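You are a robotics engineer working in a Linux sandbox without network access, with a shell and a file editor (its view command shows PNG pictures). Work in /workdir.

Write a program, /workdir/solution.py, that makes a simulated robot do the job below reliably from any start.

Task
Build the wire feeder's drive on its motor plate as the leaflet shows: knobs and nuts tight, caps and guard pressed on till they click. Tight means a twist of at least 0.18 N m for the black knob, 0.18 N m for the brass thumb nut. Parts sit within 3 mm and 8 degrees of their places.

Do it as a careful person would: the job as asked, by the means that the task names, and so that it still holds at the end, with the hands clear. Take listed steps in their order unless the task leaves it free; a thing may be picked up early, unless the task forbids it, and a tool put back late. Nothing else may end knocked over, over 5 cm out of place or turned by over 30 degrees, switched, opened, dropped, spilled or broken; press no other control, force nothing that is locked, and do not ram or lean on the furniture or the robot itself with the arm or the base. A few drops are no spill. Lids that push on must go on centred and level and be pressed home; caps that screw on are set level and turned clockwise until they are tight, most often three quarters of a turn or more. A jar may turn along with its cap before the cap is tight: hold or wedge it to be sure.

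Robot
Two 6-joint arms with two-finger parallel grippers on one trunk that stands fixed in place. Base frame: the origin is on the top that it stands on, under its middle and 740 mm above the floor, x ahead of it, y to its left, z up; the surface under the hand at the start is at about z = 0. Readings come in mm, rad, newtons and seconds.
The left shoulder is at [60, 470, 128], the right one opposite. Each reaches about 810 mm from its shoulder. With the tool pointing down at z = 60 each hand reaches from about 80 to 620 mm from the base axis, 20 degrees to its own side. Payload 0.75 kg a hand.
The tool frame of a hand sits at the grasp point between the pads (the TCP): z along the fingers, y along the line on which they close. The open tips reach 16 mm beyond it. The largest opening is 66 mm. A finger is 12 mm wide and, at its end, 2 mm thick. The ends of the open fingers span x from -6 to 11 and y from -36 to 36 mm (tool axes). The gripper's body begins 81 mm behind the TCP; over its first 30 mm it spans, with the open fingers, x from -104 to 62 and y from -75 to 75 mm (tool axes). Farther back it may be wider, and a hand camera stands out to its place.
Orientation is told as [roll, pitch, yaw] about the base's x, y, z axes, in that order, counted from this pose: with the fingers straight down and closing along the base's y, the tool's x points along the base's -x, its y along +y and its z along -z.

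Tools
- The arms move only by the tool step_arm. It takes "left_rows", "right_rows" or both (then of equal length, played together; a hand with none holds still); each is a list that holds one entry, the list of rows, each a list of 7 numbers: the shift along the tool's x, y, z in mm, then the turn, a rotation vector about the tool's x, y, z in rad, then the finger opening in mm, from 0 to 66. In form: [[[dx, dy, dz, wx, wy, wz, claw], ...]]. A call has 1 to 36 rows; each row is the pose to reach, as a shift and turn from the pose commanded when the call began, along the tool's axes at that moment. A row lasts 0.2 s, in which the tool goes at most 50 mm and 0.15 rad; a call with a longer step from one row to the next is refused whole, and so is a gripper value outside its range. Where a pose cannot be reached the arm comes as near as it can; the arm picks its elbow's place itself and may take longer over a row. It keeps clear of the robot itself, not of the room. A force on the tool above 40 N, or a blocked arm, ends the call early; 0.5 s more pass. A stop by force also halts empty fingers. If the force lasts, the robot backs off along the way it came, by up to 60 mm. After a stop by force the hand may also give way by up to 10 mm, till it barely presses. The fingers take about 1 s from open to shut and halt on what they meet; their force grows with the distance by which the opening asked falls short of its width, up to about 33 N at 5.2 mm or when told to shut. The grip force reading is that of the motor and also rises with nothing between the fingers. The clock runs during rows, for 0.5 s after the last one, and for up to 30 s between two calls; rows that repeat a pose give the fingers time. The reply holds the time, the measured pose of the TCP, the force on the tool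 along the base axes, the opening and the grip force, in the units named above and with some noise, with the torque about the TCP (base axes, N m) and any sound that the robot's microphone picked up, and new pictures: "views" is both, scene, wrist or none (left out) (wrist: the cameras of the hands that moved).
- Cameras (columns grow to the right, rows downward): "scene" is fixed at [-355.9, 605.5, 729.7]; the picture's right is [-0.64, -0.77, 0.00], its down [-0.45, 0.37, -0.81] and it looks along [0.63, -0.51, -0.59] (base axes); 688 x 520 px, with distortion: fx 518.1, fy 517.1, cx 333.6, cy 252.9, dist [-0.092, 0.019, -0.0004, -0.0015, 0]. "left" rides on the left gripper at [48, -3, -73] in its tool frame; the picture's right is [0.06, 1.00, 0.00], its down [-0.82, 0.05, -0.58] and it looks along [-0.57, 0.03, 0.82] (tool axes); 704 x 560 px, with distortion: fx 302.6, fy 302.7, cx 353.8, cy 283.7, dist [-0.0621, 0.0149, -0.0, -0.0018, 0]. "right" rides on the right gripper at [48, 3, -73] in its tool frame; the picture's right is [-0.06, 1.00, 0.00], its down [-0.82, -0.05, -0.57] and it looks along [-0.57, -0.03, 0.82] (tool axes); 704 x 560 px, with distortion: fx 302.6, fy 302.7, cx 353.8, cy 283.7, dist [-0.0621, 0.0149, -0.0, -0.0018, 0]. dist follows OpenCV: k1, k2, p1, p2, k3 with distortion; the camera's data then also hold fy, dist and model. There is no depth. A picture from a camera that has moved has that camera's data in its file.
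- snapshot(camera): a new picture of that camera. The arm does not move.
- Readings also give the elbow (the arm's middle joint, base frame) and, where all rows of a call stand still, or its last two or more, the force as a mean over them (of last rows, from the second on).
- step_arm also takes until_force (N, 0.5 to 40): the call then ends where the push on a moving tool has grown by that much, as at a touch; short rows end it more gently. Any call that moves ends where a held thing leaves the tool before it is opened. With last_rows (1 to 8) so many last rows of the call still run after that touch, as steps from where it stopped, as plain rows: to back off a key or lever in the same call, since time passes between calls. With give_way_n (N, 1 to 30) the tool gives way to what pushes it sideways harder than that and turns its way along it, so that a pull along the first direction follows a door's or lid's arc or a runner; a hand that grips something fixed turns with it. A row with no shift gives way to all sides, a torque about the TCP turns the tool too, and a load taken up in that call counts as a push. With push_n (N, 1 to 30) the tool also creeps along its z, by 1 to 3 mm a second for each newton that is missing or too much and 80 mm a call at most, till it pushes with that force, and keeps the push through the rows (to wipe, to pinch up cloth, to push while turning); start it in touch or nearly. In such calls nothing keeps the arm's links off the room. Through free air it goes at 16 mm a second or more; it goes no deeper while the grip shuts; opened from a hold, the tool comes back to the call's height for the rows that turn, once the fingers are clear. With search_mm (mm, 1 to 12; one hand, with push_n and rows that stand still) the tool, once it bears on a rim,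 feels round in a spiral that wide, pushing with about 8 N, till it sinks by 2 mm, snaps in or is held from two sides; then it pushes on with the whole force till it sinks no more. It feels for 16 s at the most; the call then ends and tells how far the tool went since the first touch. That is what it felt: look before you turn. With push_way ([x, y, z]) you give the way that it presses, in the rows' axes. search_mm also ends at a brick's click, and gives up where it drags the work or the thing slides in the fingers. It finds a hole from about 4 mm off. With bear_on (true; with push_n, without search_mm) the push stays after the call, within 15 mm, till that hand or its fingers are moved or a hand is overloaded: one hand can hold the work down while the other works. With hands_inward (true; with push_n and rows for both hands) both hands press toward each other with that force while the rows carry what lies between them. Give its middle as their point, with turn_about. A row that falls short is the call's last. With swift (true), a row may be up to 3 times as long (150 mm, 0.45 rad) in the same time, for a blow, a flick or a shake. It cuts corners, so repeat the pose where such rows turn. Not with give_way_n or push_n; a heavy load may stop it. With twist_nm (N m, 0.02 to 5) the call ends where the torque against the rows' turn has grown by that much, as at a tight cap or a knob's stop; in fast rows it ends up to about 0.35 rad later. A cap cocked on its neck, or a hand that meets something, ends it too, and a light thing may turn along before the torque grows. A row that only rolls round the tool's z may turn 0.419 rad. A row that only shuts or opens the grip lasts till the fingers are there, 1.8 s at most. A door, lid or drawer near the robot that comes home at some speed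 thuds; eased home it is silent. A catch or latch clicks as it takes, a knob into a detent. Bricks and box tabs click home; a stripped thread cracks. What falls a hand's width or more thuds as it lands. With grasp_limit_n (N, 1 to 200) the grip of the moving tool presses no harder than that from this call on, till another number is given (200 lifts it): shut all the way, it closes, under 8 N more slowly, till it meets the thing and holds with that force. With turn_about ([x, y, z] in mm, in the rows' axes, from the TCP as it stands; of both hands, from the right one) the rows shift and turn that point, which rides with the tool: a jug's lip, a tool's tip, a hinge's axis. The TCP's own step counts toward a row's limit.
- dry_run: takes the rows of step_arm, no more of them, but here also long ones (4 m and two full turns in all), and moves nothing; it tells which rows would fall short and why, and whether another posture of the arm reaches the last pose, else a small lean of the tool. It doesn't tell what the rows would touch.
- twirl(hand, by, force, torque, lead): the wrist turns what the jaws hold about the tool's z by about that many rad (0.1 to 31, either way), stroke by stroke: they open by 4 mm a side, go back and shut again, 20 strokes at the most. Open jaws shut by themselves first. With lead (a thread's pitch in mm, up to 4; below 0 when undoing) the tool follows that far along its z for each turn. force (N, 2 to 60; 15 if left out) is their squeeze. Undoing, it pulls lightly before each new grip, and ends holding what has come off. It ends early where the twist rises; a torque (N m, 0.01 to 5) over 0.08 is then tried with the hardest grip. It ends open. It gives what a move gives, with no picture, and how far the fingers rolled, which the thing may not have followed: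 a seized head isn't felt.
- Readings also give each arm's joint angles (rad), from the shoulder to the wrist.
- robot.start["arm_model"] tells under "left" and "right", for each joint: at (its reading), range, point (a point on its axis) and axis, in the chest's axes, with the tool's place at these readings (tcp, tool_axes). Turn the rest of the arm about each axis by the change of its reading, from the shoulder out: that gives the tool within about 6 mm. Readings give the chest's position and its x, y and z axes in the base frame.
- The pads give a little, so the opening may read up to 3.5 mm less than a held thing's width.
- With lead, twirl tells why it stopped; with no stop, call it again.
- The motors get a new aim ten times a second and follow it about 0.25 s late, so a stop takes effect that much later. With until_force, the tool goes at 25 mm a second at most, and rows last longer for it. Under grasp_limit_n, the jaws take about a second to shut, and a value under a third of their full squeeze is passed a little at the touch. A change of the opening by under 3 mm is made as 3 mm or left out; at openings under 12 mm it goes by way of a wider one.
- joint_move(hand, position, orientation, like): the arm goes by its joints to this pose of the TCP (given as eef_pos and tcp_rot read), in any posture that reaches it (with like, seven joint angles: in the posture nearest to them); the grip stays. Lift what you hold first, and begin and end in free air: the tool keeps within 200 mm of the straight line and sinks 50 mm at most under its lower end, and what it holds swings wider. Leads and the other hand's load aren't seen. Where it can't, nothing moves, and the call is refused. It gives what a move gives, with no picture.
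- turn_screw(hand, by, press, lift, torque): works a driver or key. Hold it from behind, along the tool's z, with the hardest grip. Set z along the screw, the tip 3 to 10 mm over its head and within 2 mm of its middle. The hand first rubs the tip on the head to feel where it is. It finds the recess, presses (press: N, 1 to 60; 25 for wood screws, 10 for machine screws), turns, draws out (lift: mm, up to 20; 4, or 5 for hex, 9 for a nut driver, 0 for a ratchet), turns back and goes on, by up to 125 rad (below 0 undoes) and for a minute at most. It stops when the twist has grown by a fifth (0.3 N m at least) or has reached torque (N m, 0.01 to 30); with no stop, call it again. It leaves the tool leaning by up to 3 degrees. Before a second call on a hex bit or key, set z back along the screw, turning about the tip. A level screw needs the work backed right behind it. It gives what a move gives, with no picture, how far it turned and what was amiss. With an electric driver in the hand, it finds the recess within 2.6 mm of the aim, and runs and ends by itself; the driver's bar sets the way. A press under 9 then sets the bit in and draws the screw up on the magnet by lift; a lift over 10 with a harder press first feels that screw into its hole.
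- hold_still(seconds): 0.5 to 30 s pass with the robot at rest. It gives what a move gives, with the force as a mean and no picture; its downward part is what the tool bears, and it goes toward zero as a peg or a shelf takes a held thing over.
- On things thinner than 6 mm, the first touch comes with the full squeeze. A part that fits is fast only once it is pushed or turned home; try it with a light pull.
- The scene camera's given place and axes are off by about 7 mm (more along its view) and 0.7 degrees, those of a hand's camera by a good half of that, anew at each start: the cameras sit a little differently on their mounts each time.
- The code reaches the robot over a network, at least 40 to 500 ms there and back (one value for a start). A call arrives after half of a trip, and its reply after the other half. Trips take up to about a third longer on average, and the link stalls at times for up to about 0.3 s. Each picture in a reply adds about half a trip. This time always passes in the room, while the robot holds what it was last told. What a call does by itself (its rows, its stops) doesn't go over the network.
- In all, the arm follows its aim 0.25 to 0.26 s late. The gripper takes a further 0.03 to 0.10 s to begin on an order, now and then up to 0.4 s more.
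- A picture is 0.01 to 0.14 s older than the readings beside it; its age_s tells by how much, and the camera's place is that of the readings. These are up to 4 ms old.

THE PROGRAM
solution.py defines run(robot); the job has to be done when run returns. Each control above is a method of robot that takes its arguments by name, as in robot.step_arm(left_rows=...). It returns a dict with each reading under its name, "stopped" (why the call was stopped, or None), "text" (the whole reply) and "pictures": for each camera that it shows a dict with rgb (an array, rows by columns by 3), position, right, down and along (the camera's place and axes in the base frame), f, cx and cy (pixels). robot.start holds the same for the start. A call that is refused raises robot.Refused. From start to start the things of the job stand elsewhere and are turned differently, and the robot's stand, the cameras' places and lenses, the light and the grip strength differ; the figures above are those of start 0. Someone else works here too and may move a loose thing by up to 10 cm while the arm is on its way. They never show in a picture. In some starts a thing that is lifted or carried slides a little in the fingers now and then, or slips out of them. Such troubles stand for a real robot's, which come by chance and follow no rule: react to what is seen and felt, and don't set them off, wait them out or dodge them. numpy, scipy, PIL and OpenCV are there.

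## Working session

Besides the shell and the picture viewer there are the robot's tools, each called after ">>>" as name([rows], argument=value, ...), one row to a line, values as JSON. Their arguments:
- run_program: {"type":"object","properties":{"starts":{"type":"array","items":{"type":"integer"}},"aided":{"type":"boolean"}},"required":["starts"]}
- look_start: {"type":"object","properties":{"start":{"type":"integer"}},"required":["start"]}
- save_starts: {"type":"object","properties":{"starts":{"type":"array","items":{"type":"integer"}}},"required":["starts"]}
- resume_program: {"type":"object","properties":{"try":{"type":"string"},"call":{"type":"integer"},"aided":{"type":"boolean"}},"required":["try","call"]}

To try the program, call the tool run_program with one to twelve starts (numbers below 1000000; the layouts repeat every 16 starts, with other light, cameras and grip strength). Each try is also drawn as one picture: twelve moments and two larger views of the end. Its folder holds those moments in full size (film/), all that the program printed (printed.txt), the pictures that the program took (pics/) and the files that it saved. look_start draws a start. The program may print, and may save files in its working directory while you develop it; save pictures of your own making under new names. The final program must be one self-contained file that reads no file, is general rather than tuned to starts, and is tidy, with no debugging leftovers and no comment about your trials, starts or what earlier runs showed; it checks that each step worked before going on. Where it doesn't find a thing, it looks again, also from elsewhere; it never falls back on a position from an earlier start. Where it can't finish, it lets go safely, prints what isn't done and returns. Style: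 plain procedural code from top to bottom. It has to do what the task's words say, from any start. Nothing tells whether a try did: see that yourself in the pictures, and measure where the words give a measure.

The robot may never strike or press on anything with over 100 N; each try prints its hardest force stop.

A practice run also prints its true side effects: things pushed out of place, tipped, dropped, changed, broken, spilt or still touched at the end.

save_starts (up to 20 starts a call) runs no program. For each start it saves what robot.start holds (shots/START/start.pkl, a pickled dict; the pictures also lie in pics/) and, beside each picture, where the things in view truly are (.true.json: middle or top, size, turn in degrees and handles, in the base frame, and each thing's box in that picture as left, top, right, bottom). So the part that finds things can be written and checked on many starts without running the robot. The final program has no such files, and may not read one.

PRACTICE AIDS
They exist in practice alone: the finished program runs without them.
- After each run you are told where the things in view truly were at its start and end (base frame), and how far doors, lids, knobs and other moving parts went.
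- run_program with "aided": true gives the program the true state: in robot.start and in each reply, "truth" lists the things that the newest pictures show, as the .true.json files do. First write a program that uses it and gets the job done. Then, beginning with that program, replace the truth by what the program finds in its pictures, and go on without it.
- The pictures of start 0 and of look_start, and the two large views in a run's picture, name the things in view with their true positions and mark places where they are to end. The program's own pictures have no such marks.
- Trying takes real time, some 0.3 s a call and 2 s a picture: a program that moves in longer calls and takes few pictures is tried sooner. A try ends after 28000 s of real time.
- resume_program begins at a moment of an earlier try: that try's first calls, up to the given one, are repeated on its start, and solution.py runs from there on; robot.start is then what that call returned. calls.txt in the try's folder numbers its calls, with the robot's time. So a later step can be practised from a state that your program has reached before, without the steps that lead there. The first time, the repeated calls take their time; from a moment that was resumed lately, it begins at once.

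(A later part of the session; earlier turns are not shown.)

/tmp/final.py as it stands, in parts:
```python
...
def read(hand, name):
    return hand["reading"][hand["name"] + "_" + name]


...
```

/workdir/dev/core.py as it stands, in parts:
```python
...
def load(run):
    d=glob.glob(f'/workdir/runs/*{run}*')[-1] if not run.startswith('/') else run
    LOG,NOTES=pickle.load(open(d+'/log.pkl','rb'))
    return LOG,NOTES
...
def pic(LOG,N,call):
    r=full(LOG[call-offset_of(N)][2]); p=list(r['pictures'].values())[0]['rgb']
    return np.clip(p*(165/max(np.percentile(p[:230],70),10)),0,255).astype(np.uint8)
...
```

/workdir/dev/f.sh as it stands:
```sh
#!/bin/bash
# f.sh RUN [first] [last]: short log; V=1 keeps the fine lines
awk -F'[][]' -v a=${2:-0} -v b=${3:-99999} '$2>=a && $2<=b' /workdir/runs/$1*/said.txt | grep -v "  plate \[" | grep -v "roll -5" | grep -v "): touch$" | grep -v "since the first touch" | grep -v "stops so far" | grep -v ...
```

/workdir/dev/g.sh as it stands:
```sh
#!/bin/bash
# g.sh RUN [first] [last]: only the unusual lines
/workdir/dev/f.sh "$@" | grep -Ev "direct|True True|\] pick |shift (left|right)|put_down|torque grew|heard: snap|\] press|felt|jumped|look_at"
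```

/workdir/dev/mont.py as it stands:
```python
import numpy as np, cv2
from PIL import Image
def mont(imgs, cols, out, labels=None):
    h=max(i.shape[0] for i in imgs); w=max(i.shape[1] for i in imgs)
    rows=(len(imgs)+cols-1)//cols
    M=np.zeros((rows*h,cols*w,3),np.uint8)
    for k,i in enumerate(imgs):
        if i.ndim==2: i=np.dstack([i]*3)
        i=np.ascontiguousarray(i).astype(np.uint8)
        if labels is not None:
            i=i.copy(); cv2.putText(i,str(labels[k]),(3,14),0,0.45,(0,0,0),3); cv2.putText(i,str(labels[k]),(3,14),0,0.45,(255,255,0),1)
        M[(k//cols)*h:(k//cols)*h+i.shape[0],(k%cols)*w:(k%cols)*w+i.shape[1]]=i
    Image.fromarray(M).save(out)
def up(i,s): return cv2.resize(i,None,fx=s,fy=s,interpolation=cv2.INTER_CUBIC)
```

```bash
cd /workdir/dev; V=1 W=150 ./f.sh 036_start125 570 760 | grep -v relax
```

```text
[572] at grip [0.0 -0.2 0.3] 0.7
[573] width 18.4 18
[576] held [-0.2, 0.0, -0.0, 0.0, -0.3, 0.0] 0.6 0.7
[576] slid? [0.2, 0.1, -1.0, 0.2, -3.8, 0.0] 0.6 
[576] offset [1.2 0.8 14.8 -0.4 -0.4 -0.0]
[581] lined [-0.3 0.6 13.8 ]
[582] down [0.5 -0.5 0.8] [0.0, 1.2, 3.6]
[583] held [0.3, 0.0, 0.3, 0.0, 0.1, 0.0] 0.5 0.7
[583] slid? [4.0, 0.5, -4.8, 0.2, 7.1, -0.0] 0.7 SLID
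[583] offset [1.2 3.5 5.5 6.6 -1.9 -0.1 ]
[585] held [-0.2, 0.0, -0.0, 0.0, -0.1, 0.0] 0.4 0.7
[585] slid? [8.5, 0.2, -3.5, 0.1, -28.6, 0.0] 0.5 SLID
[585] offset [2.6 10.2 26.3 -20.7 8.6 -0.2]
[585] not inserted
[587] held [-0.1, -0.0, -0.0, -0.0, 0.1, -0.0] 0.0 0.7
[587] slid? [-10.7, -0.4, 2.2, -0.1, 7.4, -0.1] 0.7 SLID
[587] put_down left [301.9 19.2 2.6 -0.3 -0.1 1.5] 0.3 0.0
[589] down [-2.1 -1.6 7.3] [-0.2, -1.4, 1.6]
[592] search red cap [297.9 18.4 10. ]
[600] stray red cap [299.6 17.5 5.9] [0, 0.9, 1.5, 0, 0.9, 1.5, 179, 0.6, 1.2]
[600] direct left 0.8 0.4
[602] pick red cap left [299.6 17.5 5.9] [[300.1, 16.8, 5.9 ], 0.9]
[605] at grip [1.7 -0.1 -3.1 ] 0.7
[607] at grip [0.2 -0.2 0.8] 0.8
[608] width 18.4 18
[611] held [-0.1, 0.0, -0.1, 0.0, -0.3, 0.0] 0.6 0.8
[611] slid? [0.0, 0.1, -0.4, -0.0, -1.4, -0.0] 0.6 
[611] offset [1.6 0.8 16.6 0.2 -0.5 0.0]
[613] lined [-0.5 0.1 13.9 ]
[614] down [0.1 -0.4 1.2] [-1.0, 2.0, 3.6]
[615] held [0.4, -0.0, 0.3, -0.0, 0.1, -0.0] 0.4 0.8
[615] slid? [3.9, 0.4, -4.9, 0.3, 7.2, -0.0] 0.7 SLID
[615] offset [-2.0 3.2 5.8 5.7 3.7 0.2]
[617] held [-0.2, 0.1, 0.0, 0.0, -0.1, 0.0] 0.4 0.8
[617] slid? [8.7, 0.3, -2.0, 0.2, -28.6, 0.1] 0.5 
[617] not inserted
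[619] held [-0.2, 0.0, 0.0, 0.0, 0.1, 0.0] 0.4 0.8
[619] slid? [-4.7, -0.5, 5.3, -0.2, -6.4, -0.0] 0.8 SLID
[619] put_down left [320. 20. 0. 0. 0. -0.5] 0.0 0.0
[621] down [-0.4 -2.7 3.9] [1.4, -1.5, 0.8]
[624] search red cap [319.6 17.2 10. ]
[632] stray red cap [318.7 21.2 6.3 ] [0, 0.9, 1.6, 1, 0.9, 1.5, 179, 0.6, 1.3]
[632] direct left 0.8 0.4
[635] pick red cap left [318.7 21.2 6.3 ] [[318.7, 21.0, 6.0], 0.8]
[638] at grip [-0.7 -0.4 -0.1] 0.8
[639] width 18.4 18
[642] held [-0.2, 0.1, -0.2, 0.0, -0.3, -0.0] 0.7 0.8
[642] offset [0.0 -0.7 16.2 0.0 -0.5 0.0]
[646] lined [-0.2 -0.3 15.2]
[647] down [0.2 -0.6 0.8] [0.0, 1.2, 4.9]
[648] held [0.3, -0.0, 0.3, -0.0, 0.3, 0.0] 0.5 0.8
[648] slid? [4.1, 0.5, -4.9, 0.2, 7.4, -0.0] 0.6 SLID
[648] offset [-1.9 3.3 5.5 5.8 4.0 0.1 ]
[650] held [-0.2, 0.0, -0.1, 0.0, -0.2, 0.0] 0.4 0.8
[650] slid? [8.1, 0.1, -0.7, 0.1, -27.7, 0.0] 0.5 
[650] offset [-2.1 1.6 27.5 5.0 4.1 -0.0]
[650] not inserted
[652] held [-0.0, -0.0, -0.0, 0.0, -0.1, -0.0] 0.5 0.8
[652] slid? [-4.8, -0.5, 5.4, -0.2, -6.7, -0.0] 0.9 SLID
[652] put_down left [319.6 20.5 0.9 0.0 0.0 0. ] 0.1 0.1
[654] down [-1.3 -4.4 3.6] [-0.6, 1.6, 0.7]
[657] search red cap [318.6 15.4 10. ]
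[663] stray red cap [314.6 18.2 5.7] [0, 0.9, 1.6, 3, 0.8, 1.5, 179, 0.6, 1.2]
[663] direct left 0.8 0.4
[665] pick red cap left [314.6 18.2 5.7] [[315.8, 19.0, 5.6], 0.9]
[668] at grip [-0.4 -1.3 -2.9] 0.8
[670] at grip [0.3 1.1 0.9] 0.8
[671] width 18.4 18
[674] held [-0.3, 0.0, -0.2, 0.0, -0.3, 0.0] 0.6 0.8
[674] slid? [-1.1, 0.1, 1.6, 0.1, 5.5, -0.0] 0.7 
[674] offset [-0.9 0.0 17.0 -0.1 -0.4 0.1]
[676] lined [-0.1 0.1 14.0]
[677] down [0.0 -0.7 0.9] [0.2, 1.4, 2.9]
[678] held [0.3, 0.0, 0.2, -0.0, 0.1, -0.0] 0.4 0.8
[678] slid? [4.3, 0.4, -5.3, 0.3, 14.6, -0.0] 0.7 SLID
[678] offset [-2.6 3.9 6.5 12.2 6.9 0.1]
[680] held [-0.0, 0.1, 0.0, 0.0, -0.2, 0.0] 0.3 0.8
[680] slid? [8.6, -0.5, -2.5, -0.4, -27.6, -0.1] 0.6 SLID
[680] offset [-6.9 10.5 26.6 -12.0 -6.7 0.4 ]
[680] not inserted
[682] held [-0.4, 0.0, -0.2, 0.0, 0.4, 0.0] 0.0 0.8
[682] slid? [-11.1, 0.2, -4.6, 0.1, -5.5, 0.0] 0.5 SLID
[682] put_down left [300.7 18.8 1.7 -0.1 -0.1 0. ] 0.2 0.1
[684] down [-1.8 -2.4 12.6] [-1.0, 1.9, -0.1]
[687] search red cap [298.1 17.5 10. ]
[694] stray red cap [299.2 15.2 6.3] [0, 0.9, 1.6, 180, 0.6, 1.2, 180, 0.6, 1.2]
[694] direct left 0.8 0.4
[697] pick red cap left [299.2 15.2 6.3] [[299.2, 14.8, 6.1], 0.9]
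[701] at grip [0.2 0.3 -0.4] 0.7
[702] width 18.4 18
[705] held [-0.1, -0.0, -0.2, -0.0, -0.3, -0.0] 0.6 0.7
[705] slid? [-0.0, 0.0, -0.5, 0.0, -1.1, -0.0] 0.6 
[705] offset [0.4 0.0 17.1 0.3 -0.5 -0.0]
[706] lined [0.1 -0.3 15.5]
[707] down [-0.2 -0.6 1.1] [-0.6, 2.3, 4.0]
[708] held [0.4, -0.0, 0.3, -0.0, 0.0, -0.0] 0.4 0.7
[708] slid? [4.3, 0.6, -5.5, 0.2, 0.9, 0.0] 0.6 SLID
[708] offset [-1.9 3.2 6.6 0.2 0.4 -0. ]
[710] held [-0.3, 0.0, 0.0, 0.0, 0.1, 0.0] 0.3 0.7
[710] slid? [7.9, 0.1, -1.8, 0.1, -23.2, 0.0] 0.4 SLID
[710] offset [-6.2 8.6 27. -20.8 -10.7 -0.0]
[710] not inserted
[712] held [-0.2, -0.0, -0.1, -0.0, 0.2, -0.0] 0.0 0.7
[712] slid? [-10.7, -0.5, 1.2, -0.2, 6.6, -0.1] 0.7 SLID
[712] put_down left [302.0 19.9 2.6 -0.1 -0.2 1.0] 0.3 0.0
[714] down [-0.5 -0.6 8.4] [-0.4, 2.2, -0.3]
[717] search red cap [299.5 19.3 10. ]
[724] stray red cap [303.4 17.6 5.6] [1, 0.9, 1.5, 6, 0.8, 1.5, 178, 0.7, 1.3]
[724] direct left 0.8 0.4
[726] pick red cap left [303.4 17.6 5.6] [[302.6, 17.7, 5.4], 0.9]
[729] at grip [-0.9 0.7 -1.8] 0.8
[730] width 18.3 18
[733] held [-0.0, 0.0, -0.4, 0.0, -0.2, -0.0] 0.7 0.8
[733] slid? [0.1, 0.1, -0.7, 0.1, -0.8, -0.0] 0.7 
[733] offset [1.2 -0.5 16.9 0.3 -0.5 0.0]
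[734] lined [0.3 0.4 14.3]
[735] down [0.1 -0.4 1.1] [0.0, 2.8, 4.3]
[736] held [0.2, 0.1, 0.3, 0.0, 0.0, -0.0] 0.4 0.8
[736] slid? [4.5, 0.6, -5.3, 0.2, 6.5, -0.0] 0.6 SLID
[736] offset [-2. 3.5 6.0 4.8 3.4 0.3]
[738] held [-0.1, -0.0, -0.1, -0.0, -0.1, -0.0] 0.4 0.8
[738] slid? [9.6, -0.0, -2.8, 0.0, -16.7, -0.0] 0.4 
[738] not inserted
[739] down [-0.2 1.6 82.0] [-0.4, 4.4, -0.1]
```

```bash
cd /workdir/dev; cat > t10.py <<'E'
from core import *
LOG,N=load('036_start125')
ims=[]
for c in (605,611,615,617,619):
    p=pic(LOG,N,c)
    ims.append(up(np.ascontiguousarray(p[160:320,280:430]),2.6))
LOG,N=load('035_start109')
im2=[]
for c in (540,544,547,549,574):
    p=pic(LOG,N,c)
    im2.append(up(np.ascontiguousarray(p[160:320,280:430]),2.6))
cv2.imwrite('/workdir/pics/t.png',np.vstack([np.hstack(ims),np.hstack(im2)])[...,::-1])
E
python3 t10.py; cat ../src/30_edges.py
```

```text
# ---------------------------------------------------------------- fitting shapes to the edges in a picture

def pixels(view, points):
    """Where points of the camera frame lie in the picture."""
    depth = np.maximum(points[..., 2], 1.0)
    x, y = np.clip(points[..., 0] / depth, -2, 2), np.clip(points[..., 1] / depth, -2, 2)
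    k1, k2, p1, p2, k3 = view["dist"]
    r2 = x * x + y * y
    gain = 1 + r2 * (k1 + r2 * (k2 + r2 * k3))
    return np.stack([view["f"] * (x * gain + 2 * p1 * x * y + p2 * (r2 + 2 * x * x)) + view["cx"],
                     view["fy"] * (y * gain + p1 * (r2 + 2 * y * y) + 2 * p2 * x * y) + view["cy"]], -1)


def rays(view, spots):
    """The lines of sight (camera frame, depth 1) through these pixels."""
    lens = np.array([[view["f"], 0, view["cx"]], [0, view["fy"], view["cy"]], [0, 0, 1.0]])
    plain = cv2.undistortPoints(np.asarray(spots, float).reshape(-1, 1, 2), lens, np.asarray(view["dist"], float))
    return np.c_[plain[:, 0], np.ones(len(plain))]


def in_frame(view, spots, border=3):
    height, width = view["rgb"].shape[:2]
    return ((spots >= border) & (spots <= (width - 1 - border, height - 1 - border))).all(-1)


def sample(image, spots):
    spots = spots.astype(np.float32)
    return cv2.remap(image, spots[..., 0], spots[..., 1], cv2.INTER_LINEAR, borderMode=cv2.BORDER_REPLICATE)


def seen_edges(view, shape, place, blockers=()):
    """The shape's visible edge points, their directions, and how surely each shows as an edge."""
    eye = inverse(place)[:3, 3]
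    ways = unit(eye - shape["points"])
    first, second = (ways * shape["first"]).sum(1) > 0, (ways * shape["second"]).sum(1) > 0
    sharp = shape["painted"] | ((shape["first"] * shape["second"]).sum(1) < 0.6)
    steep = np.abs((ways * shape["tangents"]).sum(1)) < 0.97
    index = np.nonzero(((first != second) | (first & second & sharp)) & steep)[0]
    seen = carry(place, shape["points"][index])
    index = index[in_frame(view, pixels(view, seen)) & (seen[:, 2] > 5)]
    index = index[~blocked(carry(place, shape["points"][index]), [(shape, place, -0.05), *blockers])]
    points, ways = shape["points"][index], ways[index]
    outward = unit(shape["first"][index] + shape["second"][index])
    outward = unit(outward - ways * (outward * ways).sum(1, keepdims=True))
    free = (first != second)[index] & ~crosses(shape, points + 0.4 * outward, -ways, -1e3, 1e3)
    weights = np.where(free | shape["painted"][index], 1.0, np.where((first != second)[index], 0.4, 0.25))
    return points, shape["tangents"][index], weights


def edge_normals(view, points, tangents):
    spots = pixels(view, points)
    along = unit(pixels(view, points + 0.1 * tangents) - spots)
    return spots, along[:, ::-1] * (1, -1)


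def edge_strength(view, spots, normals):
    """How strongly the colour changes across the normals, 0 to 1; changes along them count against it."""
    tensor = sample(view["tensor"], spots)
    nx, ny = normals[..., 0], normals[..., 1]
    across = tensor[..., 0] * nx * nx + 2 * tensor[..., 1] * nx * ny + tensor[..., 2] * ny * ny
    return np.sqrt(np.maximum(across - 2 * (tensor[..., 0] + tensor[..., 2] - across), 0))


def prepare_edges(view):
    """Adds the colour gradients' outer product to the view; dark and bright areas count alike."""
    view["gain"] = np.float32(165 / max(np.percentile(view["rgb"][:230], 70), 10))
    image = cv2.GaussianBlur(40 * np.log(view["rgb"].astype(np.float32) * view["gain"] + 50), (0, 0), 0.8)
    across, down = (cv2.Scharr(image, cv2.CV_32F, *order, scale=1 / 32) for order in ((1, 0), (0, 1)))
    view["tensor"] = np.dstack([(across * across).sum(2), (across * down).sum(2), (down * down).sum(2)])
    view["grain"] = 0.6 + 2.0 * np.sqrt(np.percentile(view["tensor"][..., 0] + view["tensor"][..., 2], 40))


def nearest_edges(view, spots, normals, reach):
    """For each spot the distance along its normal to the likeliest edge, and how clear that edge is (0 to 1)."""
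    steps = np.arange(-np.ceil(reach + 1.5), np.ceil(reach + 1.5) + 0.1, 0.5)
    strength = edge_strength(view, spots[:, None] + normals[:, None] * steps[:, None], normals[:, None])
    strength = cv2.GaussianBlur(strength.astype(np.float32), (5, 1), 1.0)
    left, middle, right = strength[:, :-2], strength[:, 1:-1], strength[:, 2:]
    clear = np.where((middle >= left) & (middle > right), middle ** 2 / (middle ** 2 + view["grain"] ** 2), 0)
    merit = clear * np.sqrt(middle) * np.exp(-(steps[1:-1] / reach) ** 2)
    pick = (np.arange(len(spots)), merit.argmax(1))
    bend = np.minimum(left[pick] - 2 * middle[pick] + right[pick], -1e-6)
    return steps[1:-1][pick[1]] + np.clip(0.25 * (left[pick] - right[pick]) / bend, -0.3, 0.3), clear[pick]


def edge_slopes(view, place, points, normals):
    """How far the points move along their normals in the picture for a shift and a turn of the shape."""
    seen = carry(place, points)
    spots = pixels(view, seen)
    shift = np.stack([((pixels(view, seen + 0.01 * axis) - spots) * normals).sum(1) * 100 for axis in place[:3, :3].T], 1)
    return np.c_[shift, np.cross(points, shift)]


def fit_shape(view, shape, guess, doubt, reaches, blockers=(), start=None):
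    """Moves the shape from its guessed pose (camera frame) onto the picture's edges.

    doubt: how far the guess may be off along and about the shape's axes; reaches: pixels searched in each round.
    Returns the pose, the share of the edges that are confirmed, and what the picture tells (inverse covariance).
    """
    place = guess if start is None else start
    trust = np.diag(1 / np.asarray(doubt, float) ** 2)
    told = np.zeros((6, 6))
    for reach in reaches:
        points, tangents, weights = seen_edges(view, shape, place, blockers)
        if len(points) < 12:
            return place, 0.0, told
        spots, normals = edge_normals(view, carry(place, points), tangents @ place[:3, :3].T)
        offsets, clear = nearest_edges(view, spots, normals, reach)
        slopes = edge_slopes(view, place, points, normals)
        back, step = twist_of(inverse(place) @ guess), np.zeros(6)
        for softness in np.array([1.0, 0.5, 0.3, 0.25]) * reach + 0.25:
            agree = clear / (1 + ((offsets - slopes @ step) / softness) ** 2) ** 2
            pull = slopes.T * weights * agree / (1 + 0.15 * reach ** 2)
            told = pull @ slopes
            step = np.linalg.solve(told + trust, pull @ offsets + trust @ back)
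        place = place @ pose(step[:3], step[3:])
    agree = clear * np.exp(-((offsets - slopes @ step) / 1.3) ** 2)
    return place, (weights * agree).sum() / weights.sum(), told


def edge_maps(view, blur):
    """For eight directions, how clear an edge runs near each pixel."""
    if ("maps", blur) not in view:
        tensor = view["tensor"]
        maps = []
        for angle in np.arange(8) * np.pi / 8:
            nx, ny = np.float32(np.cos(angle)), np.float32(np.sin(angle))
            across = tensor[..., 0] * nx * nx + 2 * tensor[..., 1] * nx * ny + tensor[..., 2] * ny * ny
            power = np.maximum(across - 2 * (tensor[..., 0] + tensor[..., 2] - across), 0)
            maps.append(cv2.GaussianBlur(power / (power + np.float32(2 * view["grain"] ** 2)), (0, 0), blur))
        view["maps", blur] = np.array(maps)
    return view["maps", blur]


def lattice(x, y, z, step):
    """All shifts in such steps that go no farther than x, y and z."""
    axes = [step * np.arange(-int(span / step), int(span / step) + 1) for span in (x, y, z)]
    return np.stack(np.meshgrid(*axes), -1).reshape(-1, 3)


def shift_shape(view, shape, place, shifts, blockers=(), blur=1.5):
    """The pose, moved by the shift (shape's axes) that lays the shape best on the edges, and how well (0 to 1)."""
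    points, tangents, weights = seen_edges(view, shape, place, blockers)
    if len(points) < 12:
        return place, 0.0
    every = slice(None, None, 1 + len(points) // 200)
    points, weights = carry(place, points[every]), weights[every]
    normals = edge_normals(view, points, tangents[every] @ place[:3, :3].T)[1]
    directions = np.round(np.arctan2(normals[:, 1], normals[:, 0]) * 8 / np.pi).astype(int) % 8
    spots = np.round(pixels(view, points + (shifts @ place[:3, :3].T)[:, None])).astype(int)
    maps = edge_maps(view, blur)
    votes = maps[directions, spots[..., 1] % maps.shape[1], spots[..., 0] % maps.shape[2]] * in_frame(view, spots)
    votes = votes @ weights / weights.sum()
    return place @ pose(shifts[votes.argmax()]), votes.max()
```

View /workdir/pics/t.png

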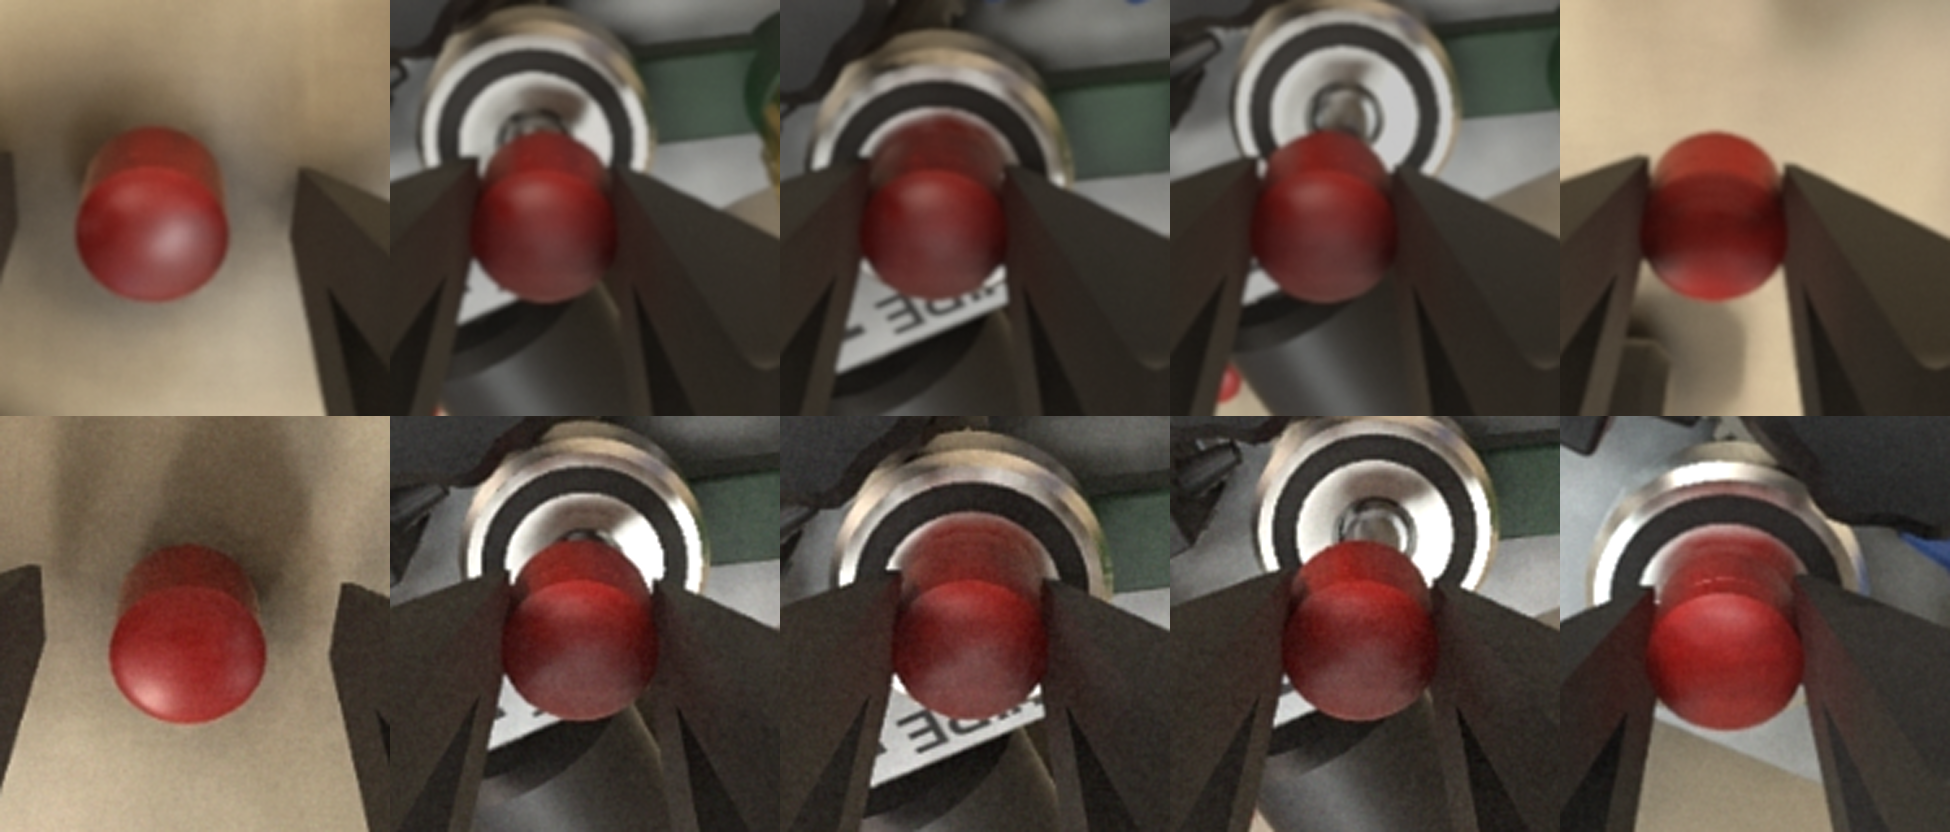

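```bash
cd /workdir/dev; W=150 ./g.sh 036_start143 485 1171 | grep -v relax; cat > t13.py <<'E'
import glob,re
for r in sorted(glob.glob('/workdir/runs/03[12356]_start*')):
    L=open(r+'/said.txt').read().split('\n'); phase='';kind=''
    for i,l in enumerate(L):
        if '] pick ' in l: kind=' '.join(l.split()[2:5]); phase='carry'
        if '] rescue' in l: kind='rescue'; phase='carry'
        if '  down' in l: phase='down '+l.split('down')[1].split(']')[0]
        if '  felt' in l: phase='felt '+l.split('felt')[1].split(']')[0]
        if '  offset' in l and phase.startswith(('down','felt')): phase='lifted'
        if 'SLID' in l and phase.startswith(('down','felt')): print(r.split('/')[-1],kind,phase,L[i-1].split(']')[-1],l)
E
python3 t13.py
```

```text
[492] STOP right hand: the held thing left the tool
[492] TEXT ['heard: thud']
[492] not inserted
[492] LOST brass thumb nut [350.9 -236.1 119.0]
[492] search brass thumb nut [350.9 -236.1 10. ]
[506] stray brass thumb nut [417.6 -222.3 8.8] [178, 0.7, 1.6, 178, 0.7, 1.6, 1, 0.6, 1.5]
[506] rescue brass thumb nut -11.5 'right', [0. , 0. , 12.5], 25.4, 0.8
[509] above [-1.8 0.2 -0.4] True
[519] search brass thumb nut [280.3 -339.5 10. ]
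[526] stray brass thumb nut [276.0 -332.2 13.3] [88, 0.7, 1.5, 58, 0.5, 1.2, 7, 0.4, 1.2]
[526] rescue brass thumb nut -1.7 'right', [0. , 0. , 12.5], 25.4, 0.6
[530] above [1.6 -0.3 -0.5] True
[545] search brass thumb nut [80.3 -198.1 10. ]
[552] stray brass thumb nut [79.9 -196.8 9.9] [2, 0.7, 1.7, 1, 0.7, 1.7, 1, 0.7, 1.7]
[617] search silver pressure roll [304. -84. 10.]
[649] search silver pressure roll [180. -464. 10.]
[654] TEXT ["right hand out of reach, approached as far as the arm can: row 25 row 25: the arm would meet the robot's body; short by 20.0 mm and 0.0 r
[656] TEXT ["right hand out of reach, approached as far as the arm can: row 6 row 6: the arm would meet the robot's body; short by 20.0 mm and 0.0 rad
[657] stray silver pressure roll [176.0 -461.8 6.0] [0, 0.8, 1.0, 4, 0.7, 0.9, 3, 0.7, 0.9]
[717] slid? [-3.4, 0.1, 1.2, 0.1, -35.3, 0.1] 0.7 SLID
[725] search silver pressure roll [278.4 -317.8 10. ]
[732] stray silver pressure roll [274.6 -319.9 6.2] [0, 0.7, 1.3, 0, 0.7, 1.3, 2, 0.7, 1.2]
[739] STOP right hand: the held thing left the tool
[739] TEXT ['heard: thud']
[739] not inserted
[739] LOST silver pressure roll [267.1 -212.1 143.4]
[739] search silver pressure roll [267.1 -212.1 10. ]
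[751] stray silver pressure roll [297.7 -124.6 62.7] [40, 0.4, 0.5, 41, 0.3, 0.3, 40, 0.3, 0.3]
[757] search silver pressure roll [116. -272. 10.]
[764] stray silver pressure roll [125.5 -275.1 17.5] [90, 0.7, 0.6, 88, 0.6, 0.6, 88, 0.6, 0.6]
[764] rescue silver pressure roll -0.6 'right', [0., 0., 6.], 36.6, 0.8
[767] TEXT ["right hand out of reach, approached as far as the arm can: row 1 row 1: the arm would meet the robot's body; short by 7.0 mm and 0.0 rad"
[768] TEXT ["right hand out of reach, approached as far as the arm can: row 1 row 1: the arm would meet the robot's body; short by 5.0 mm and 0.0 rad"
[769] TEXT ["right hand out of reach, approached as far as the arm can: row 1 row 1: the arm would meet the robot's body; short by 6.0 mm and 0.07 rad
[770] above [0.4 0.8 0.4] True
[771] TEXT ["right hand out of reach, approached as far as the arm can: row 1 row 1: the arm would meet the robot's body; short by 7.0 mm and 0.07 rad
[772] TEXT ["right hand out of reach, approached as far as the arm can: row 1 row 1: the arm would meet the robot's body; short by 6.0 mm and 0.07 rad
[773] TEXT ["right hand out of reach, approached as far as the arm can: row 1 row 1: the arm would meet the robot's body; short by 6.0 mm and 0.07 rad
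[774] TEXT ["right hand out of reach, approached as far as the arm can: row 1 row 1: the arm would meet the robot's body; short by 7.0 mm and 0.07 rad
[775] TEXT ["right hand out of reach, approached as far as the arm can: row 1 row 1: the arm would meet the robot's body; short by 5.0 mm and 0.0 rad"
[777] TEXT ["right hand out of reach, approached as far as the arm can: row 1 row 1: the arm would meet the robot's body; short by 6.0 mm and 0.0 rad"
[778] TEXT ["right hand out of reach, approached as far as the arm can: row 1 row 1: the arm would meet the robot's body; short by 6.0 mm and 0.07 rad
[779] TEXT ["right hand out of reach, approached as far as the arm can: row 1 row 1: the arm would meet the robot's body; short by 7.0 mm and 0.07 rad
[781] TEXT ["right hand out of reach, approached as far as the arm can: row 1 row 1: the arm would meet the robot's body; short by 6.0 mm and 0.07 rad
[782] TEXT ["right hand out of reach, approached as far as the arm can: row 1 row 1: the arm would meet the robot's body; short by 6.0 mm and 0.07 rad
[783] TEXT ["right hand out of reach, approached as far as the arm can: row 1 row 1: the arm would meet the robot's body; short by 6.0 mm and 0.07 rad
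[785] TEXT ["right hand out of reach, approached as far as the arm can: row 1 row 1: the arm would meet the robot's body; short by 6.0 mm and 0.07 rad
[786] TEXT ["right hand out of reach, approached as far as the arm can: row 1 row 1: the arm would meet the robot's body; short by 6.0 mm and 0.07 rad
[787] TEXT ["right hand out of reach, approached as far as the arm can: row 1 row 1: the arm would meet the robot's body; short by 6.0 mm and 0.07 rad
[789] TEXT ["right hand out of reach, approached as far as the arm can: row 1 row 1: the arm would meet the robot's body; short by 6.0 mm and 0.07 rad
[790] TEXT ["right hand out of reach, approached as far as the arm can: row 1 row 1: the arm would meet the robot's body; short by 6.0 mm and 0.07 rad
[791] TEXT ["right hand out of reach, approached as far as the arm can: row 1 row 1: the arm would meet the robot's body; short by 6.0 mm and 0.07 rad
[793] search silver pressure roll [125.5 -275.1 10. ]
[801] stray silver pressure roll [127.9 -273.5 17.9] [69, 0.3, 0.5, 66, 0.3, 0.5, 65, 0.3, 0.5]
[808] search silver pressure roll [128. -272. 10.]
[816] stray silver pressure roll [125.5 -275.3 18.4] [88, 0.7, 0.6, 88, 0.7, 0.6, 89, 0.7, 0.6]
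[816] search silver pressure roll [-140. -40. 10.]
[816] no way [-139.8 -53.6 86.7] -30.3
[824] no way [330. -450. 200.] -34.4
[827] no way [169.7 -130.5 186.8] -35.0
[827] no way [163.3 -104.9 186.8] -35.7
[827] no way [330. -450. 200.] -34.4
[830] no way [169.7 -130.5 186.8] -35.0
[830] no way [163.3 -104.9 186.8] -35.7
[830] no way [188.1 -149.6 186.8] -35.7
[830] no way [209.5 -112.6 195.8] -35.2
[830] search silver pressure roll [128. -256. 10.]
[830] no way [92.3 -256.1 79.2] -7.0
[830] no way [116.2 -262.9 86.7] -23.7
[830] no way [114.3 -256.1 86.7] -30.8
[830] no way [116.1 -249.2 86.7] -32.6
[830] no way [92.3 -256.1 79.2] -7.0
[830] no way [116.2 -262.9 86.7] -23.7
[830] no way [114.3 -256.1 86.7] -30.8
[830] no way [116.1 -249.2 86.7] -32.6
[830] no way [92.3 -256.1 79.2] -7.0
[830] no way [116.2 -262.9 86.7] -23.7
[830] no way [114.3 -256.1 86.7] -30.8
[830] no way [116.1 -249.2 86.7] -32.6
[830] search silver pressure roll [116. -304. 10.]
[830] no way [104.1 -297.2 86.7] -26.6
[830] no way [85.0 -286.2 79.2] -16.0
[830] no way [109.0 -292.2 86.7] -33.0
[830] no way [124.4 -299.2 87.3] -33.9
[830] no way [104.1 -297.2 86.7] -26.6
[830] no way [85.0 -286.2 79.2] -16.0
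[830] no way [109.0 -292.2 86.7] -33.0
[830] no way [124.4 -299.2 87.3] -33.9
[830] no way [104.1 -297.2 86.7] -26.6
[830] no way [85.0 -286.2 79.2] -16.0
[830] no way [109.0 -292.2 86.7] -33.0
[830] no way [124.4 -299.2 87.3] -33.9
[830] no way [330. -450. 200.] -34.4
[839] no way [260. -60. 270.] -35.9
[840] no way [380. -290. 300.] -35.0
[841] no way [260. -300. 310.] -35.8
[842] no way [100. -270. 310.] -33.5
[843] search silver pressure roll [280. -32. 60.]
[843] no way [291.8 -38.7 136.7] -35.1
[843] no way [330. -450. 200.] -35.6
[846] no way [291.8 -38.7 136.7] -35.1
[846] no way [297.9 -62.8 129.2] -34.9
[846] no way [310.9 -49.7 129.2] -35.6
[846] no way [280.1 -45.6 136.7] -35.6
[846] no way [291.8 -38.7 136.7] -35.1
[846] no way [297.9 -62.8 129.2] -34.9
[846] no way [310.9 -49.7 129.2] -35.6
[846] no way [280.1 -45.6 136.7] -35.6
[846] no way [321.6 -83.8 86.7] -34.6
[846] no way [299.7 -79.0 87.3] -34.6
[846] no way [298.3 -83.8 87.3] -35.8
[846] no way [332.7 -69.8 82.5] -35.4
[846] no way [321.6 -83.8 86.7] -34.6
[846] no way [299.7 -79.0 87.3] -34.6
[846] no way [298.3 -83.8 87.3] -35.8
[846] no way [332.7 -69.8 82.5] -35.4
[846] no way [321.6 -83.8 86.7] -34.6
[846] no way [299.7 -79.0 87.3] -34.6
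[846] no way [298.3 -83.8 87.3] -35.8
[846] no way [332.7 -69.8 82.5] -35.4
[846] no way [330. -450. 200.] -35.6
[857] no way [420. -120. 220.] -35.3
[858] no way [230. -40. 200.] -35.3
[859] no way [160. -200. 200.] -35.1
[860] no way [330. -500. 230.] -34.7
[861] no way [470. -420. 220.] -35.3
[862] search silver pressure roll [320. -84. 10.]
[862] no way [324.9 -75.7 87.3] -35.4
[862] no way [328.4 -79.2 87.3] -34.4
[862] no way [333.6 -83.8 86.7] -34.6
[862] no way [329.6 -84.1 87.3] -35.6
[862] no way [324.9 -75.7 87.3] -35.4
[862] no way [328.4 -79.2 87.3] -34.4
[862] no way [333.6 -83.8 86.7] -34.6
[862] no way [329.6 -84.1 87.3] -35.6
[862] no way [324.9 -75.7 87.3] -35.4
[862] no way [328.4 -79.2 87.3] -34.4
[862] no way [333.6 -83.8 86.7] -34.6
[862] no way [329.6 -84.1 87.3] -35.6
[862] search silver pressure roll [388. 648. 10.]
[862] no way [330. -450. 200.] -35.6
[864] no way [330. -450. 200.] -35.6
[865] STOP left hand: the arm was blocked hand on something outside
[865] TEXT ['the left wrist leant on something, up to 25 N']
[865] no way [330. -450. 200.] -35.6
[868] no way [330. -450. 200.] -35.6
[869] STOP left hand: the force on the tool passed its limit at 40 N the readings are from after the stop
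[869] no way [330. -450. 200.] -35.6
[871] stray silver pressure roll [407.2 660.9 2.1] [6, 0.1, 0.0, 46, 0.1, -0.7, 66, 0.1, -0.8]
[871] search silver pressure roll [280. -4. 72.]
[872] no way [286.9 -15.7 148.7] -35.9
[872] no way [280.1 -17.6 148.7] -35.6
[872] no way [273.2 -15.8 148.7] -35.6
[872] no way [297.9 -34.8 141.2] -35.3
[872] no way [286.9 -15.7 148.7] -35.9
[872] no way [280.1 -17.6 148.7] -35.6
[872] no way [273.2 -15.8 148.7] -35.6
[872] no way [297.9 -34.8 141.2] -35.3
[872] no way [286.9 -15.7 148.7] -35.9
[872] no way [280.1 -17.6 148.7] -35.6
[872] no way [273.2 -15.8 148.7] -35.6
[872] no way [297.9 -34.8 141.2] -35.3
[872] rescue silver pressure roll -1.2 'right', [0., 0., 6.], 36.6, 0.6
[872] no way [162.2 -267.5 69.6] -35.6
[874] search silver pressure roll [125.5 -275.3 10. ]
[882] stray silver pressure roll [124.6 -275.1 18.1] [90, 0.7, 0.7, 88, 0.6, 0.6, 88, 0.6, 0.6]
[889] search silver pressure roll [124. -272. 10.]
[896] stray silver pressure roll [125.4 -275.3 18.5] [89, 0.7, 0.7, 90, 0.7, 0.7, 89, 0.6, 0.6]
[896] search silver pressure roll [-140. -44. 10.]
[896] no way [-139.8 -57.6 86.7] -28.6
[905] no way [330. -450. 200.] -35.1
[907] no way [330. -450. 200.] -35.1
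[910] no way [209.5 -112.6 195.8] -34.8
[910] no way [258.3 -132.0 186.8] -34.8
[910] no way [163.3 -104.9 186.8] -34.7
[910] no way [213.6 -114.1 195.8] -34.5
[910] search silver pressure roll [128. -256. 10.]
[916] stray silver pressure roll [125.2 -275. 18.6] [90, 0.7, 0.7, 86, 0.6, 0.6, 86, 0.6, 0.6]
[916] search silver pressure roll [116. -304. 10.]
[924] stray silver pressure roll [125.9 -275.0 17.9 ] [89, 0.7, 0.6, 90, 0.6, 0.5, 90, 0.6, 0.5]
[942] search silver pressure roll [128. -280. 10.]
[950] stray silver pressure roll [125.3 -275.3 18.5] [88, 0.7, 0.7, 90, 0.7, 0.7, 90, 0.7, 0.7]
[950] search silver pressure roll [152. -52. 60.]
[981] search silver pressure roll [316. -80. 10.]
[989] stray silver pressure roll [326.4 -103.8 8.0] [5, 0.3, 0.3, 37, 0.4, 0.2, 51, 0.4, 0.2]
[989] search silver pressure roll [388. 648. 10.]
[993] STOP left hand: the arm was blocked hand on something outside
[993] TEXT ['the left wrist leant on something, up to 30 N']
[997] STOP left hand: the force on the tool passed its limit at 40 N the readings are from after the stop
[999] stray silver pressure roll [409.4 660.9 2.6] [2, 0.1, 0.0, 45, 0.1, -0.7, 83, 0.1, -0.8]
[999] search silver pressure roll [696. -336. 10.]
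[1006] rescue silver pressure roll -1.7 'right', [0., 0., 6.], 36.6, 0.6
[1010] above [-1.4 0.0 1.4 ] True
[1021] search silver pressure roll [79.8 -159.5 10. ]
[1028] stray silver pressure roll [81.3 -158.8 6.5] [0, 0.7, 1.2, 4, 0.6, 1.0, 2, 0.6, 1.0]
032_start70 red cap left down  [0.31 0.02 0.03  0.55 0.74 [643]   slid? [3.5, -0.5, -4.5, 0.0, 5.6, -0.0] 0.7 SLID
032_start75 black middle guide felt  [ 0.33 -1.06  3.65  0.42 0.77 [193]   slid? [0.5, -0.3, 3.4, -0.9, -0.1, -0.3] 0.6 SLID
032_start77 red cap left down  [-0.1  -0.39  1.1   0.43 0.66 [558]   slid? [5.3, 0.5, -6.3, 0.2, 15.8, -0.0] 0.59 SLID
033_start83 brass outlet guide felt  [ 0.48  2.87 -3.85  0.48 0.55 [183]   slid? [2.7, 0.2, -3.8, 1.6, 0.4, 0.6] 0.64 SLID
033_start88 brass pinion left felt  [-0.33  0.76  4.1   0.33 0.58 [158]   slid? [-0.2, -0.2, 3.4, 0.4, 2.0, 0.0] 0.51 SLID
035_start100 black knob right felt  [-0.68 -1.05  7.39  0.6 0.79 [312]   slid? [0.4, -0.0, -0.4, 0.9, 8.3, 0.0] 0.76 SLID
035_start106 brass thumb nut felt  [-0.14  1.33  8.09  0.47 0.64 [455]   slid? [2.7, 0.1, -2.2, -0.1, -0.2, -0.0] 0.64 SLID
035_start107 white gear left felt  [0.17 0.48 4.15  0.31 0.41 [105]   slid? [-0.6, 0.1, 4.5, 0.4, -0.7, -0.0] 0.4 SLID
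035_start109 red cap left down  [ 0.39 -0.39  1.36  0.4 0.7 [547]   slid? [6.1, 0.5, -7.7, 0.1, 10.8, -0.0] 0.59 SLID
036_start113 black knob left felt  [0.14 0.67 8.13  0.39 0.7 [225]   slid? [1.8, -0.3, -1.8, -0.3, 6.5, -9.6] 0.62 SLID
036_start125 red cap left down  [ 0.53 -0.55  0.87  0.5 0.75 [583]   slid? [4.0, 0.5, -4.8, 0.2, 7.1, -0.0] 0.74 SLID
036_start125 red cap left down  [ 0.18 -0.48  1.26  0.47 0.81 [615]   slid? [3.9, 0.4, -4.9, 0.3, 7.2, -0.0] 0.73 SLID
036_start125 red cap left down  [ 0.25 -0.69  0.81  0.51 0.8 [648]   slid? [4.1, 0.5, -4.9, 0.2, 7.4, -0.0] 0.69 SLID
036_start125 red cap left down  [ 0.08 -0.71  0.94  0.46 0.8 [678]   slid? [4.3, 0.4, -5.3, 0.3, 14.6, -0.0] 0.73 SLID
036_start125 red cap left down  [-0.2  -0.6   1.19  0.41 0.79 [708]   slid? [4.3, 0.6, -5.5, 0.2, 0.9, 0.0] 0.63 SLID
036_start125 red cap left down  [ 0.13 -0.41  1.12  0.4 0.8 [736]   slid? [4.5, 0.6, -5.3, 0.2, 6.5, -0.0] 0.66 SLID
```

```bash
cd /workdir/dev; cat ../src/20_shapes.py | sed -n 30,75p; grep -n "MAST" ../src/*.py; cat tr.py; python3 tr.py 036_start143 right 810 830 | cut -c1-150; python3 tr.py 036_start143 left 860 872 | cut -c1-150
```

```text
            solids += [block(side * np.array([7.25, 9.85]), (-4.4, 4.4), (0, 4.6)) + (POCKET[0], y, 0),
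                       block((-3.9, 3.9), side * np.array([9.4, 12.0]), (0, 4.6)) + (POCKET[0], y, 0)]
    arrow = np.array([(55.7, 0.15, 0), (55.7, -22.3, 0), (59.65, -22.3, 0), (54.6, -35.25, 0),
                      (49.55, -22.3, 0), (53.45, -22.3, 0), (53.45, 0.15, 0)])
    motor = spout(-24, (25, 66), (25, 140), corners=16) + (0, -8, 0)
    foot = block((-70, 70), (-110, 110), (-PLATE_HEIGHT, 4 - PLATE_HEIGHT))
    return make_shape(solids, [arrow], [motor, foot, block((-58, 66), (-92, 92), (-46, -8.5))], spacing=2.0)


def leaflet_shape():
    """A tent of card. Origin in the middle of its front edge, x away from the robot."""
    tent = np.array([(x, y, z) for x, z in ((0, 3), (149.5, 262), (192, 0)) for y in (-210, 210)], float)
    cells = [np.array([(0.5 * up - 0.3, y, 3 + 0.866 * up)
                       for y, up in ((-half, low), (half, low), (half, high), (-half, high))])
             for half, low, high in ((202, 7, 269), (101, 7, 269), (202, 94, 182))]
    return make_shape([tent], cells, spacing=8.0)


def finger_solids():
    """The finger on the side of +y when shut: its tapering end, its knuckle and its root."""
    end = np.vstack([block((-3.2, 7.2), (0.2, 2.5), (16,)), block((18.4,), (4.1, 26.5), (-40,)),
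                     block((-26.2,), (6.8, 33), (-56,))])
    knuckle = lathe((11.8, 4.6), (11.8, 26), x=14.4, y=-50.1, corners=16)[:, [0, 2, 1]]
    return end, knuckle, block((-30, 20), (4.5, 30), (-81, -48))


def both_fingers(solids, width):
    return [(solid + (0, width / 2, 0)) * (1, side, 1) for solid in solids for side in (1, -1)]


PLATE = plate_shape()
DECK, POSTS = (dict(PLATE, bodies=bodies) for bodies in (PLATE["bodies"][:1], PLATE["bodies"][1:-3]))
LEAFLET = leaflet_shape()
MAST = make_shape([lathe((50.5, 0), (50.5, 46), (46, 64), corners=16),
                   np.vstack([circle(38, 32, corners=12), circle(38, 500, x=-100, corners=12)])], spacing=6.0)
STAND = make_shape([carry(flat(0, 0, 0, np.pi / 8), lathe((116, 0), (116, 10), corners=8)),
                    lathe((88, 10), (88, 165), corners=12), block((-200, 0), (-50, 50), (0, 70))], spacing=6.0)
LIMB = make_shape([lathe((48, -40), (48, 345), corners=8)], spacing=20.0)
FINGER = make_shape(finger_solids(), spacing=3.0)
PALM = make_shape([block((-36, 36), (-75, 75), (-81, -115)), block((-104, -30), (-32, 32), (-92, -155)),
                   block((30, 66), (-20, 20), (-59, -115)), lathe((45, -115), (45, -230), corners=12)], spacing=8.0)
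../src/20_shapes.py:63:MAST = make_shape([lathe((50.5, 0), (50.5, 46), (46, 64), corners=16),
../src/55_find.py:7:    things = [(MAST, np.eye(4)), (PLATE, job["plate"])]
../src/60_handle.py:81:    comfort, joints, mast = ease(hand, tool), joints_for(hand, tool), [(MAST, np.eye(4))]
from core import *
LOG,N=load(sys.argv[1]); off=offset_of(N); h=sys.argv[2]
S=[a[1] for n,a,k in N if a[0]=='state'][0]
hand=dict(S['hands'][h],name=h,shoulder=np.array([60,470*(1 if h=='left' else -1),128.]))
for c in range(int(sys.argv[3]),int(sys.argv[4])+1):
    name,kw,r=LOG[c-off]; hand['reading']=r
    rows=kw.get(h+'_rows',[[]])[0]
    print(c,name[:4],len(rows),np.array(rows[-1]) if rows else '',{k:v for k,v in kw.items() if 'rows' not in k},'->',tool_now(hand)[:3,3],read(hand,'width'),read(hand,'contact_force'),r['t'],str(r['stopped'] or '')[:20],r.get('heard',''))
810 step 14 [ 28.   -23.07   4.03   0.11  -0.17  -0.58  66.  ] {} -> [ 163.33 -271.88   78.96] 66.0 [0.6, -0.2, 1.1] 2358.8  
811 step 1 [ 0.  0.  0.  0.  0.  0. 66.] {'views': 'wrist'} -> [ 163.23 -271.98   78.86] 66.0 [0.7, -0.3, 2.0] 2359.7  
812 step 32 [-37.07  22.58  15.85   0.66   0.2    1.41  66.  ] {} -> [ 127.96 -284.54   87.45] 66.0 [0.7, -0.3, 2.7] 2368.5  
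813 step 1 [ 0.  0.  0.  0.  0.  0. 66.] {'views': 'wrist'} -> [ 127.95 -284.74   87.25] 66.0 [-0.2, 0.6, 0.9] 2369.3  
814 step 36 [-38.76  25.51  -7.38   1.05   0.04   2.22  66.  ] {} -> [ 113.82 -246.13  114.04] 66.0 [-1.1, -2.4, -0.6] 2379.4  
815 step 9 [19.    3.26 34.09 -0.01 -0.08  0.22 66.  ] {} -> [ 110.32 -240.67   79.32] 66.0 [0.2, 0.4, 1.5] 2381.8  
816 step 1 [ 0.  0.  0.  0.  0.  0. 66.] {'views': 'wrist'} -> [ 110.32 -240.77   79.22] 66.0 [0.8, 0.4, 1.3] 2382.6  
817 step 36 [ 204.6  -146.47 -133.48   -1.4     0.09   -2.17   66.  ] {} -> [-131.39  -77.06   83.6 ] 66.0 [0.0, -0.3, 0.6] 2408.8  
818 step 5 [ 2.92  6.27  5.59 -0.02 -0.01 -0.04 66.  ] {} -> [-139.29  -75.22   78.23] 66.0 [-0.1, -0.1, 0.8] 2410.4  
819 step 1 [ 0.  0.  0.  0.  0.  0. 66.] {'views': 'wrist'} -> [-139.26  -75.33   78.02] 66.0 [0.4, 0.2, 1.6] 2411.2  
820 step 20 [-3.81 35.36 11.69  0.58 -0.02  0.85 66.  ] {} -> [-171.4   -57.75   79.76] 66.0 [-0.8, 0.9, 0.9] 2417.0  
821 step 1 [ 0.  0.  0.  0.  0.  0. 66.] {'views': 'wrist'} -> [-171.4   -57.84   79.56] 66.0 [-0.7, 0.8, 2.2] 2417.8  
822 step 36 [-13.18  19.39  -0.78  -0.46   0.3   -2.61  66.  ] {} -> [-167.12  -39.05   83.63] 66.0 [-0.4, 0.5, 1.5] 2426.9  
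823 step 2 [-0. -0. -0.  0. -0. -0. 66.] {} -> [-167.13  -39.15   83.33] 66.0 [-0.8, 0.7, 2.1] 2427.9  
824 step 1 [ 0.  0.  0.  0.  0.  0. 66.] {'views': 'wrist'} -> [-167.03  -39.25   82.83] 66.0 [-0.8, 0.2, 0.4] 2428.7  
825 step 0  {} -> [-166.44  -40.04   80.45] 66.0 [-1.0, -1.0, 1.4] 2440.3  
826 step 0  {'views': 'wrist'} -> [-166.44  -40.14   80.35] 66.0 [-0.5, -0.3, 0.7] 2441.2  
827 step 0  {} -> [-166.24  -39.95   79.14] 66.0 [0.2, -1.1, 0.1] 2448.8  
828 step 0  {} -> [-165.85  -40.34   77.66] 66.0 [0.2, 0.7, 0.9] 2465.9  
829 step 0  {'views': 'wrist'} -> [-165.75  -40.34   77.66] 66.0 [0.3, -0.6, -0.2] 2466.8  
830 step 0  {} -> [-165.65  -40.44   77.26] 66.0 [0.8, -0.5, -0.2] 2474.7  
860 step 0  {'views': 'wrist'} -> [330.26 448.93 200.93] 66.0 [1.6, 0.8, -0.5] 2639.4  
861 step 0  {'views': 'wrist'} -> [329.96 448.93 200.94] 66.0 [2.1, 0.1, -0.5] 2643.5  
862 step 0  {'views': 'wrist'} -> [329.69 449.24 201.46] 66.0 [1.0, -0.1, 0.0] 2647.5  
863 step 13 [-37.62 175.3  126.57  -0.07  -0.25  -0.49  66.  ] {} -> [368.93 635.3   86.93] 66.0 [-0.8, 0.2, 0.9] 2680.8  
864 step 1 [ 0.  0.  0.  0.  0.  0. 66.] {'views': 'wrist'} -> [368.83 635.3   86.83] 66.0 [-0.2, 0.5, 1.7] 2681.6  
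865 step 30 [-31.98  22.55   5.52   0.62  -0.02   1.99  66.  ] {} -> [391.73 657.25  89.76] 66.0 [-0.2, 1.0, 0.3] 2691.8 stopped in row 29 (l 
866 step 36 [-14.2   13.65   1.44   0.55  -0.28   2.9   66.  ] {} -> [405.21 632.35  88.81] 66.0 [0.0, -3.7, 0.3] 2702.7  
867 step 14 [ 3.97 -4.14 -0.76  0.04 -0.1  -0.86 66.  ] {} -> [407.53 638.01  89.23] 66.0 [-1.1, 0.9, 0.5] 2706.1  
868 step 1 [ 0.  0.  0.  0.  0.  0. 66.] {'views': 'wrist'} -> [407.44 638.01  89.13] 66.0 [-0.4, -0.1, 0.9] 2706.9  
869 step 36 [-30.17  -7.19   8.61  -0.54  -0.31  -2.84  66.  ] {} -> [406.12 626.08  96.  ] 66.0 [0.0, -0.1, 0.2] 2715.1 stopped in row 19 (l 
870 step 32 [-26.01  36.33  19.96   0.39  -0.39   2.37  66.  ] {} -> [376.86 663.73  84.34] 66.0 [2.6, 1.5, 0.4] 2725.0  
871 step 1 [ 0.  0.  0.  0.  0.  0. 66.] {'views': 'wrist'} -> [376.76 663.73  84.44] 66.0 [2.1, 1.2, -0.6] 2725.8  
872 step 20 [-183.58 -138.85  -66.88   -0.19    0.25   -1.06   66.  ] {} -> [328.68 450.53 199.82] 66.0 [1.1, 0.0, -0.7] 2736.3  
```

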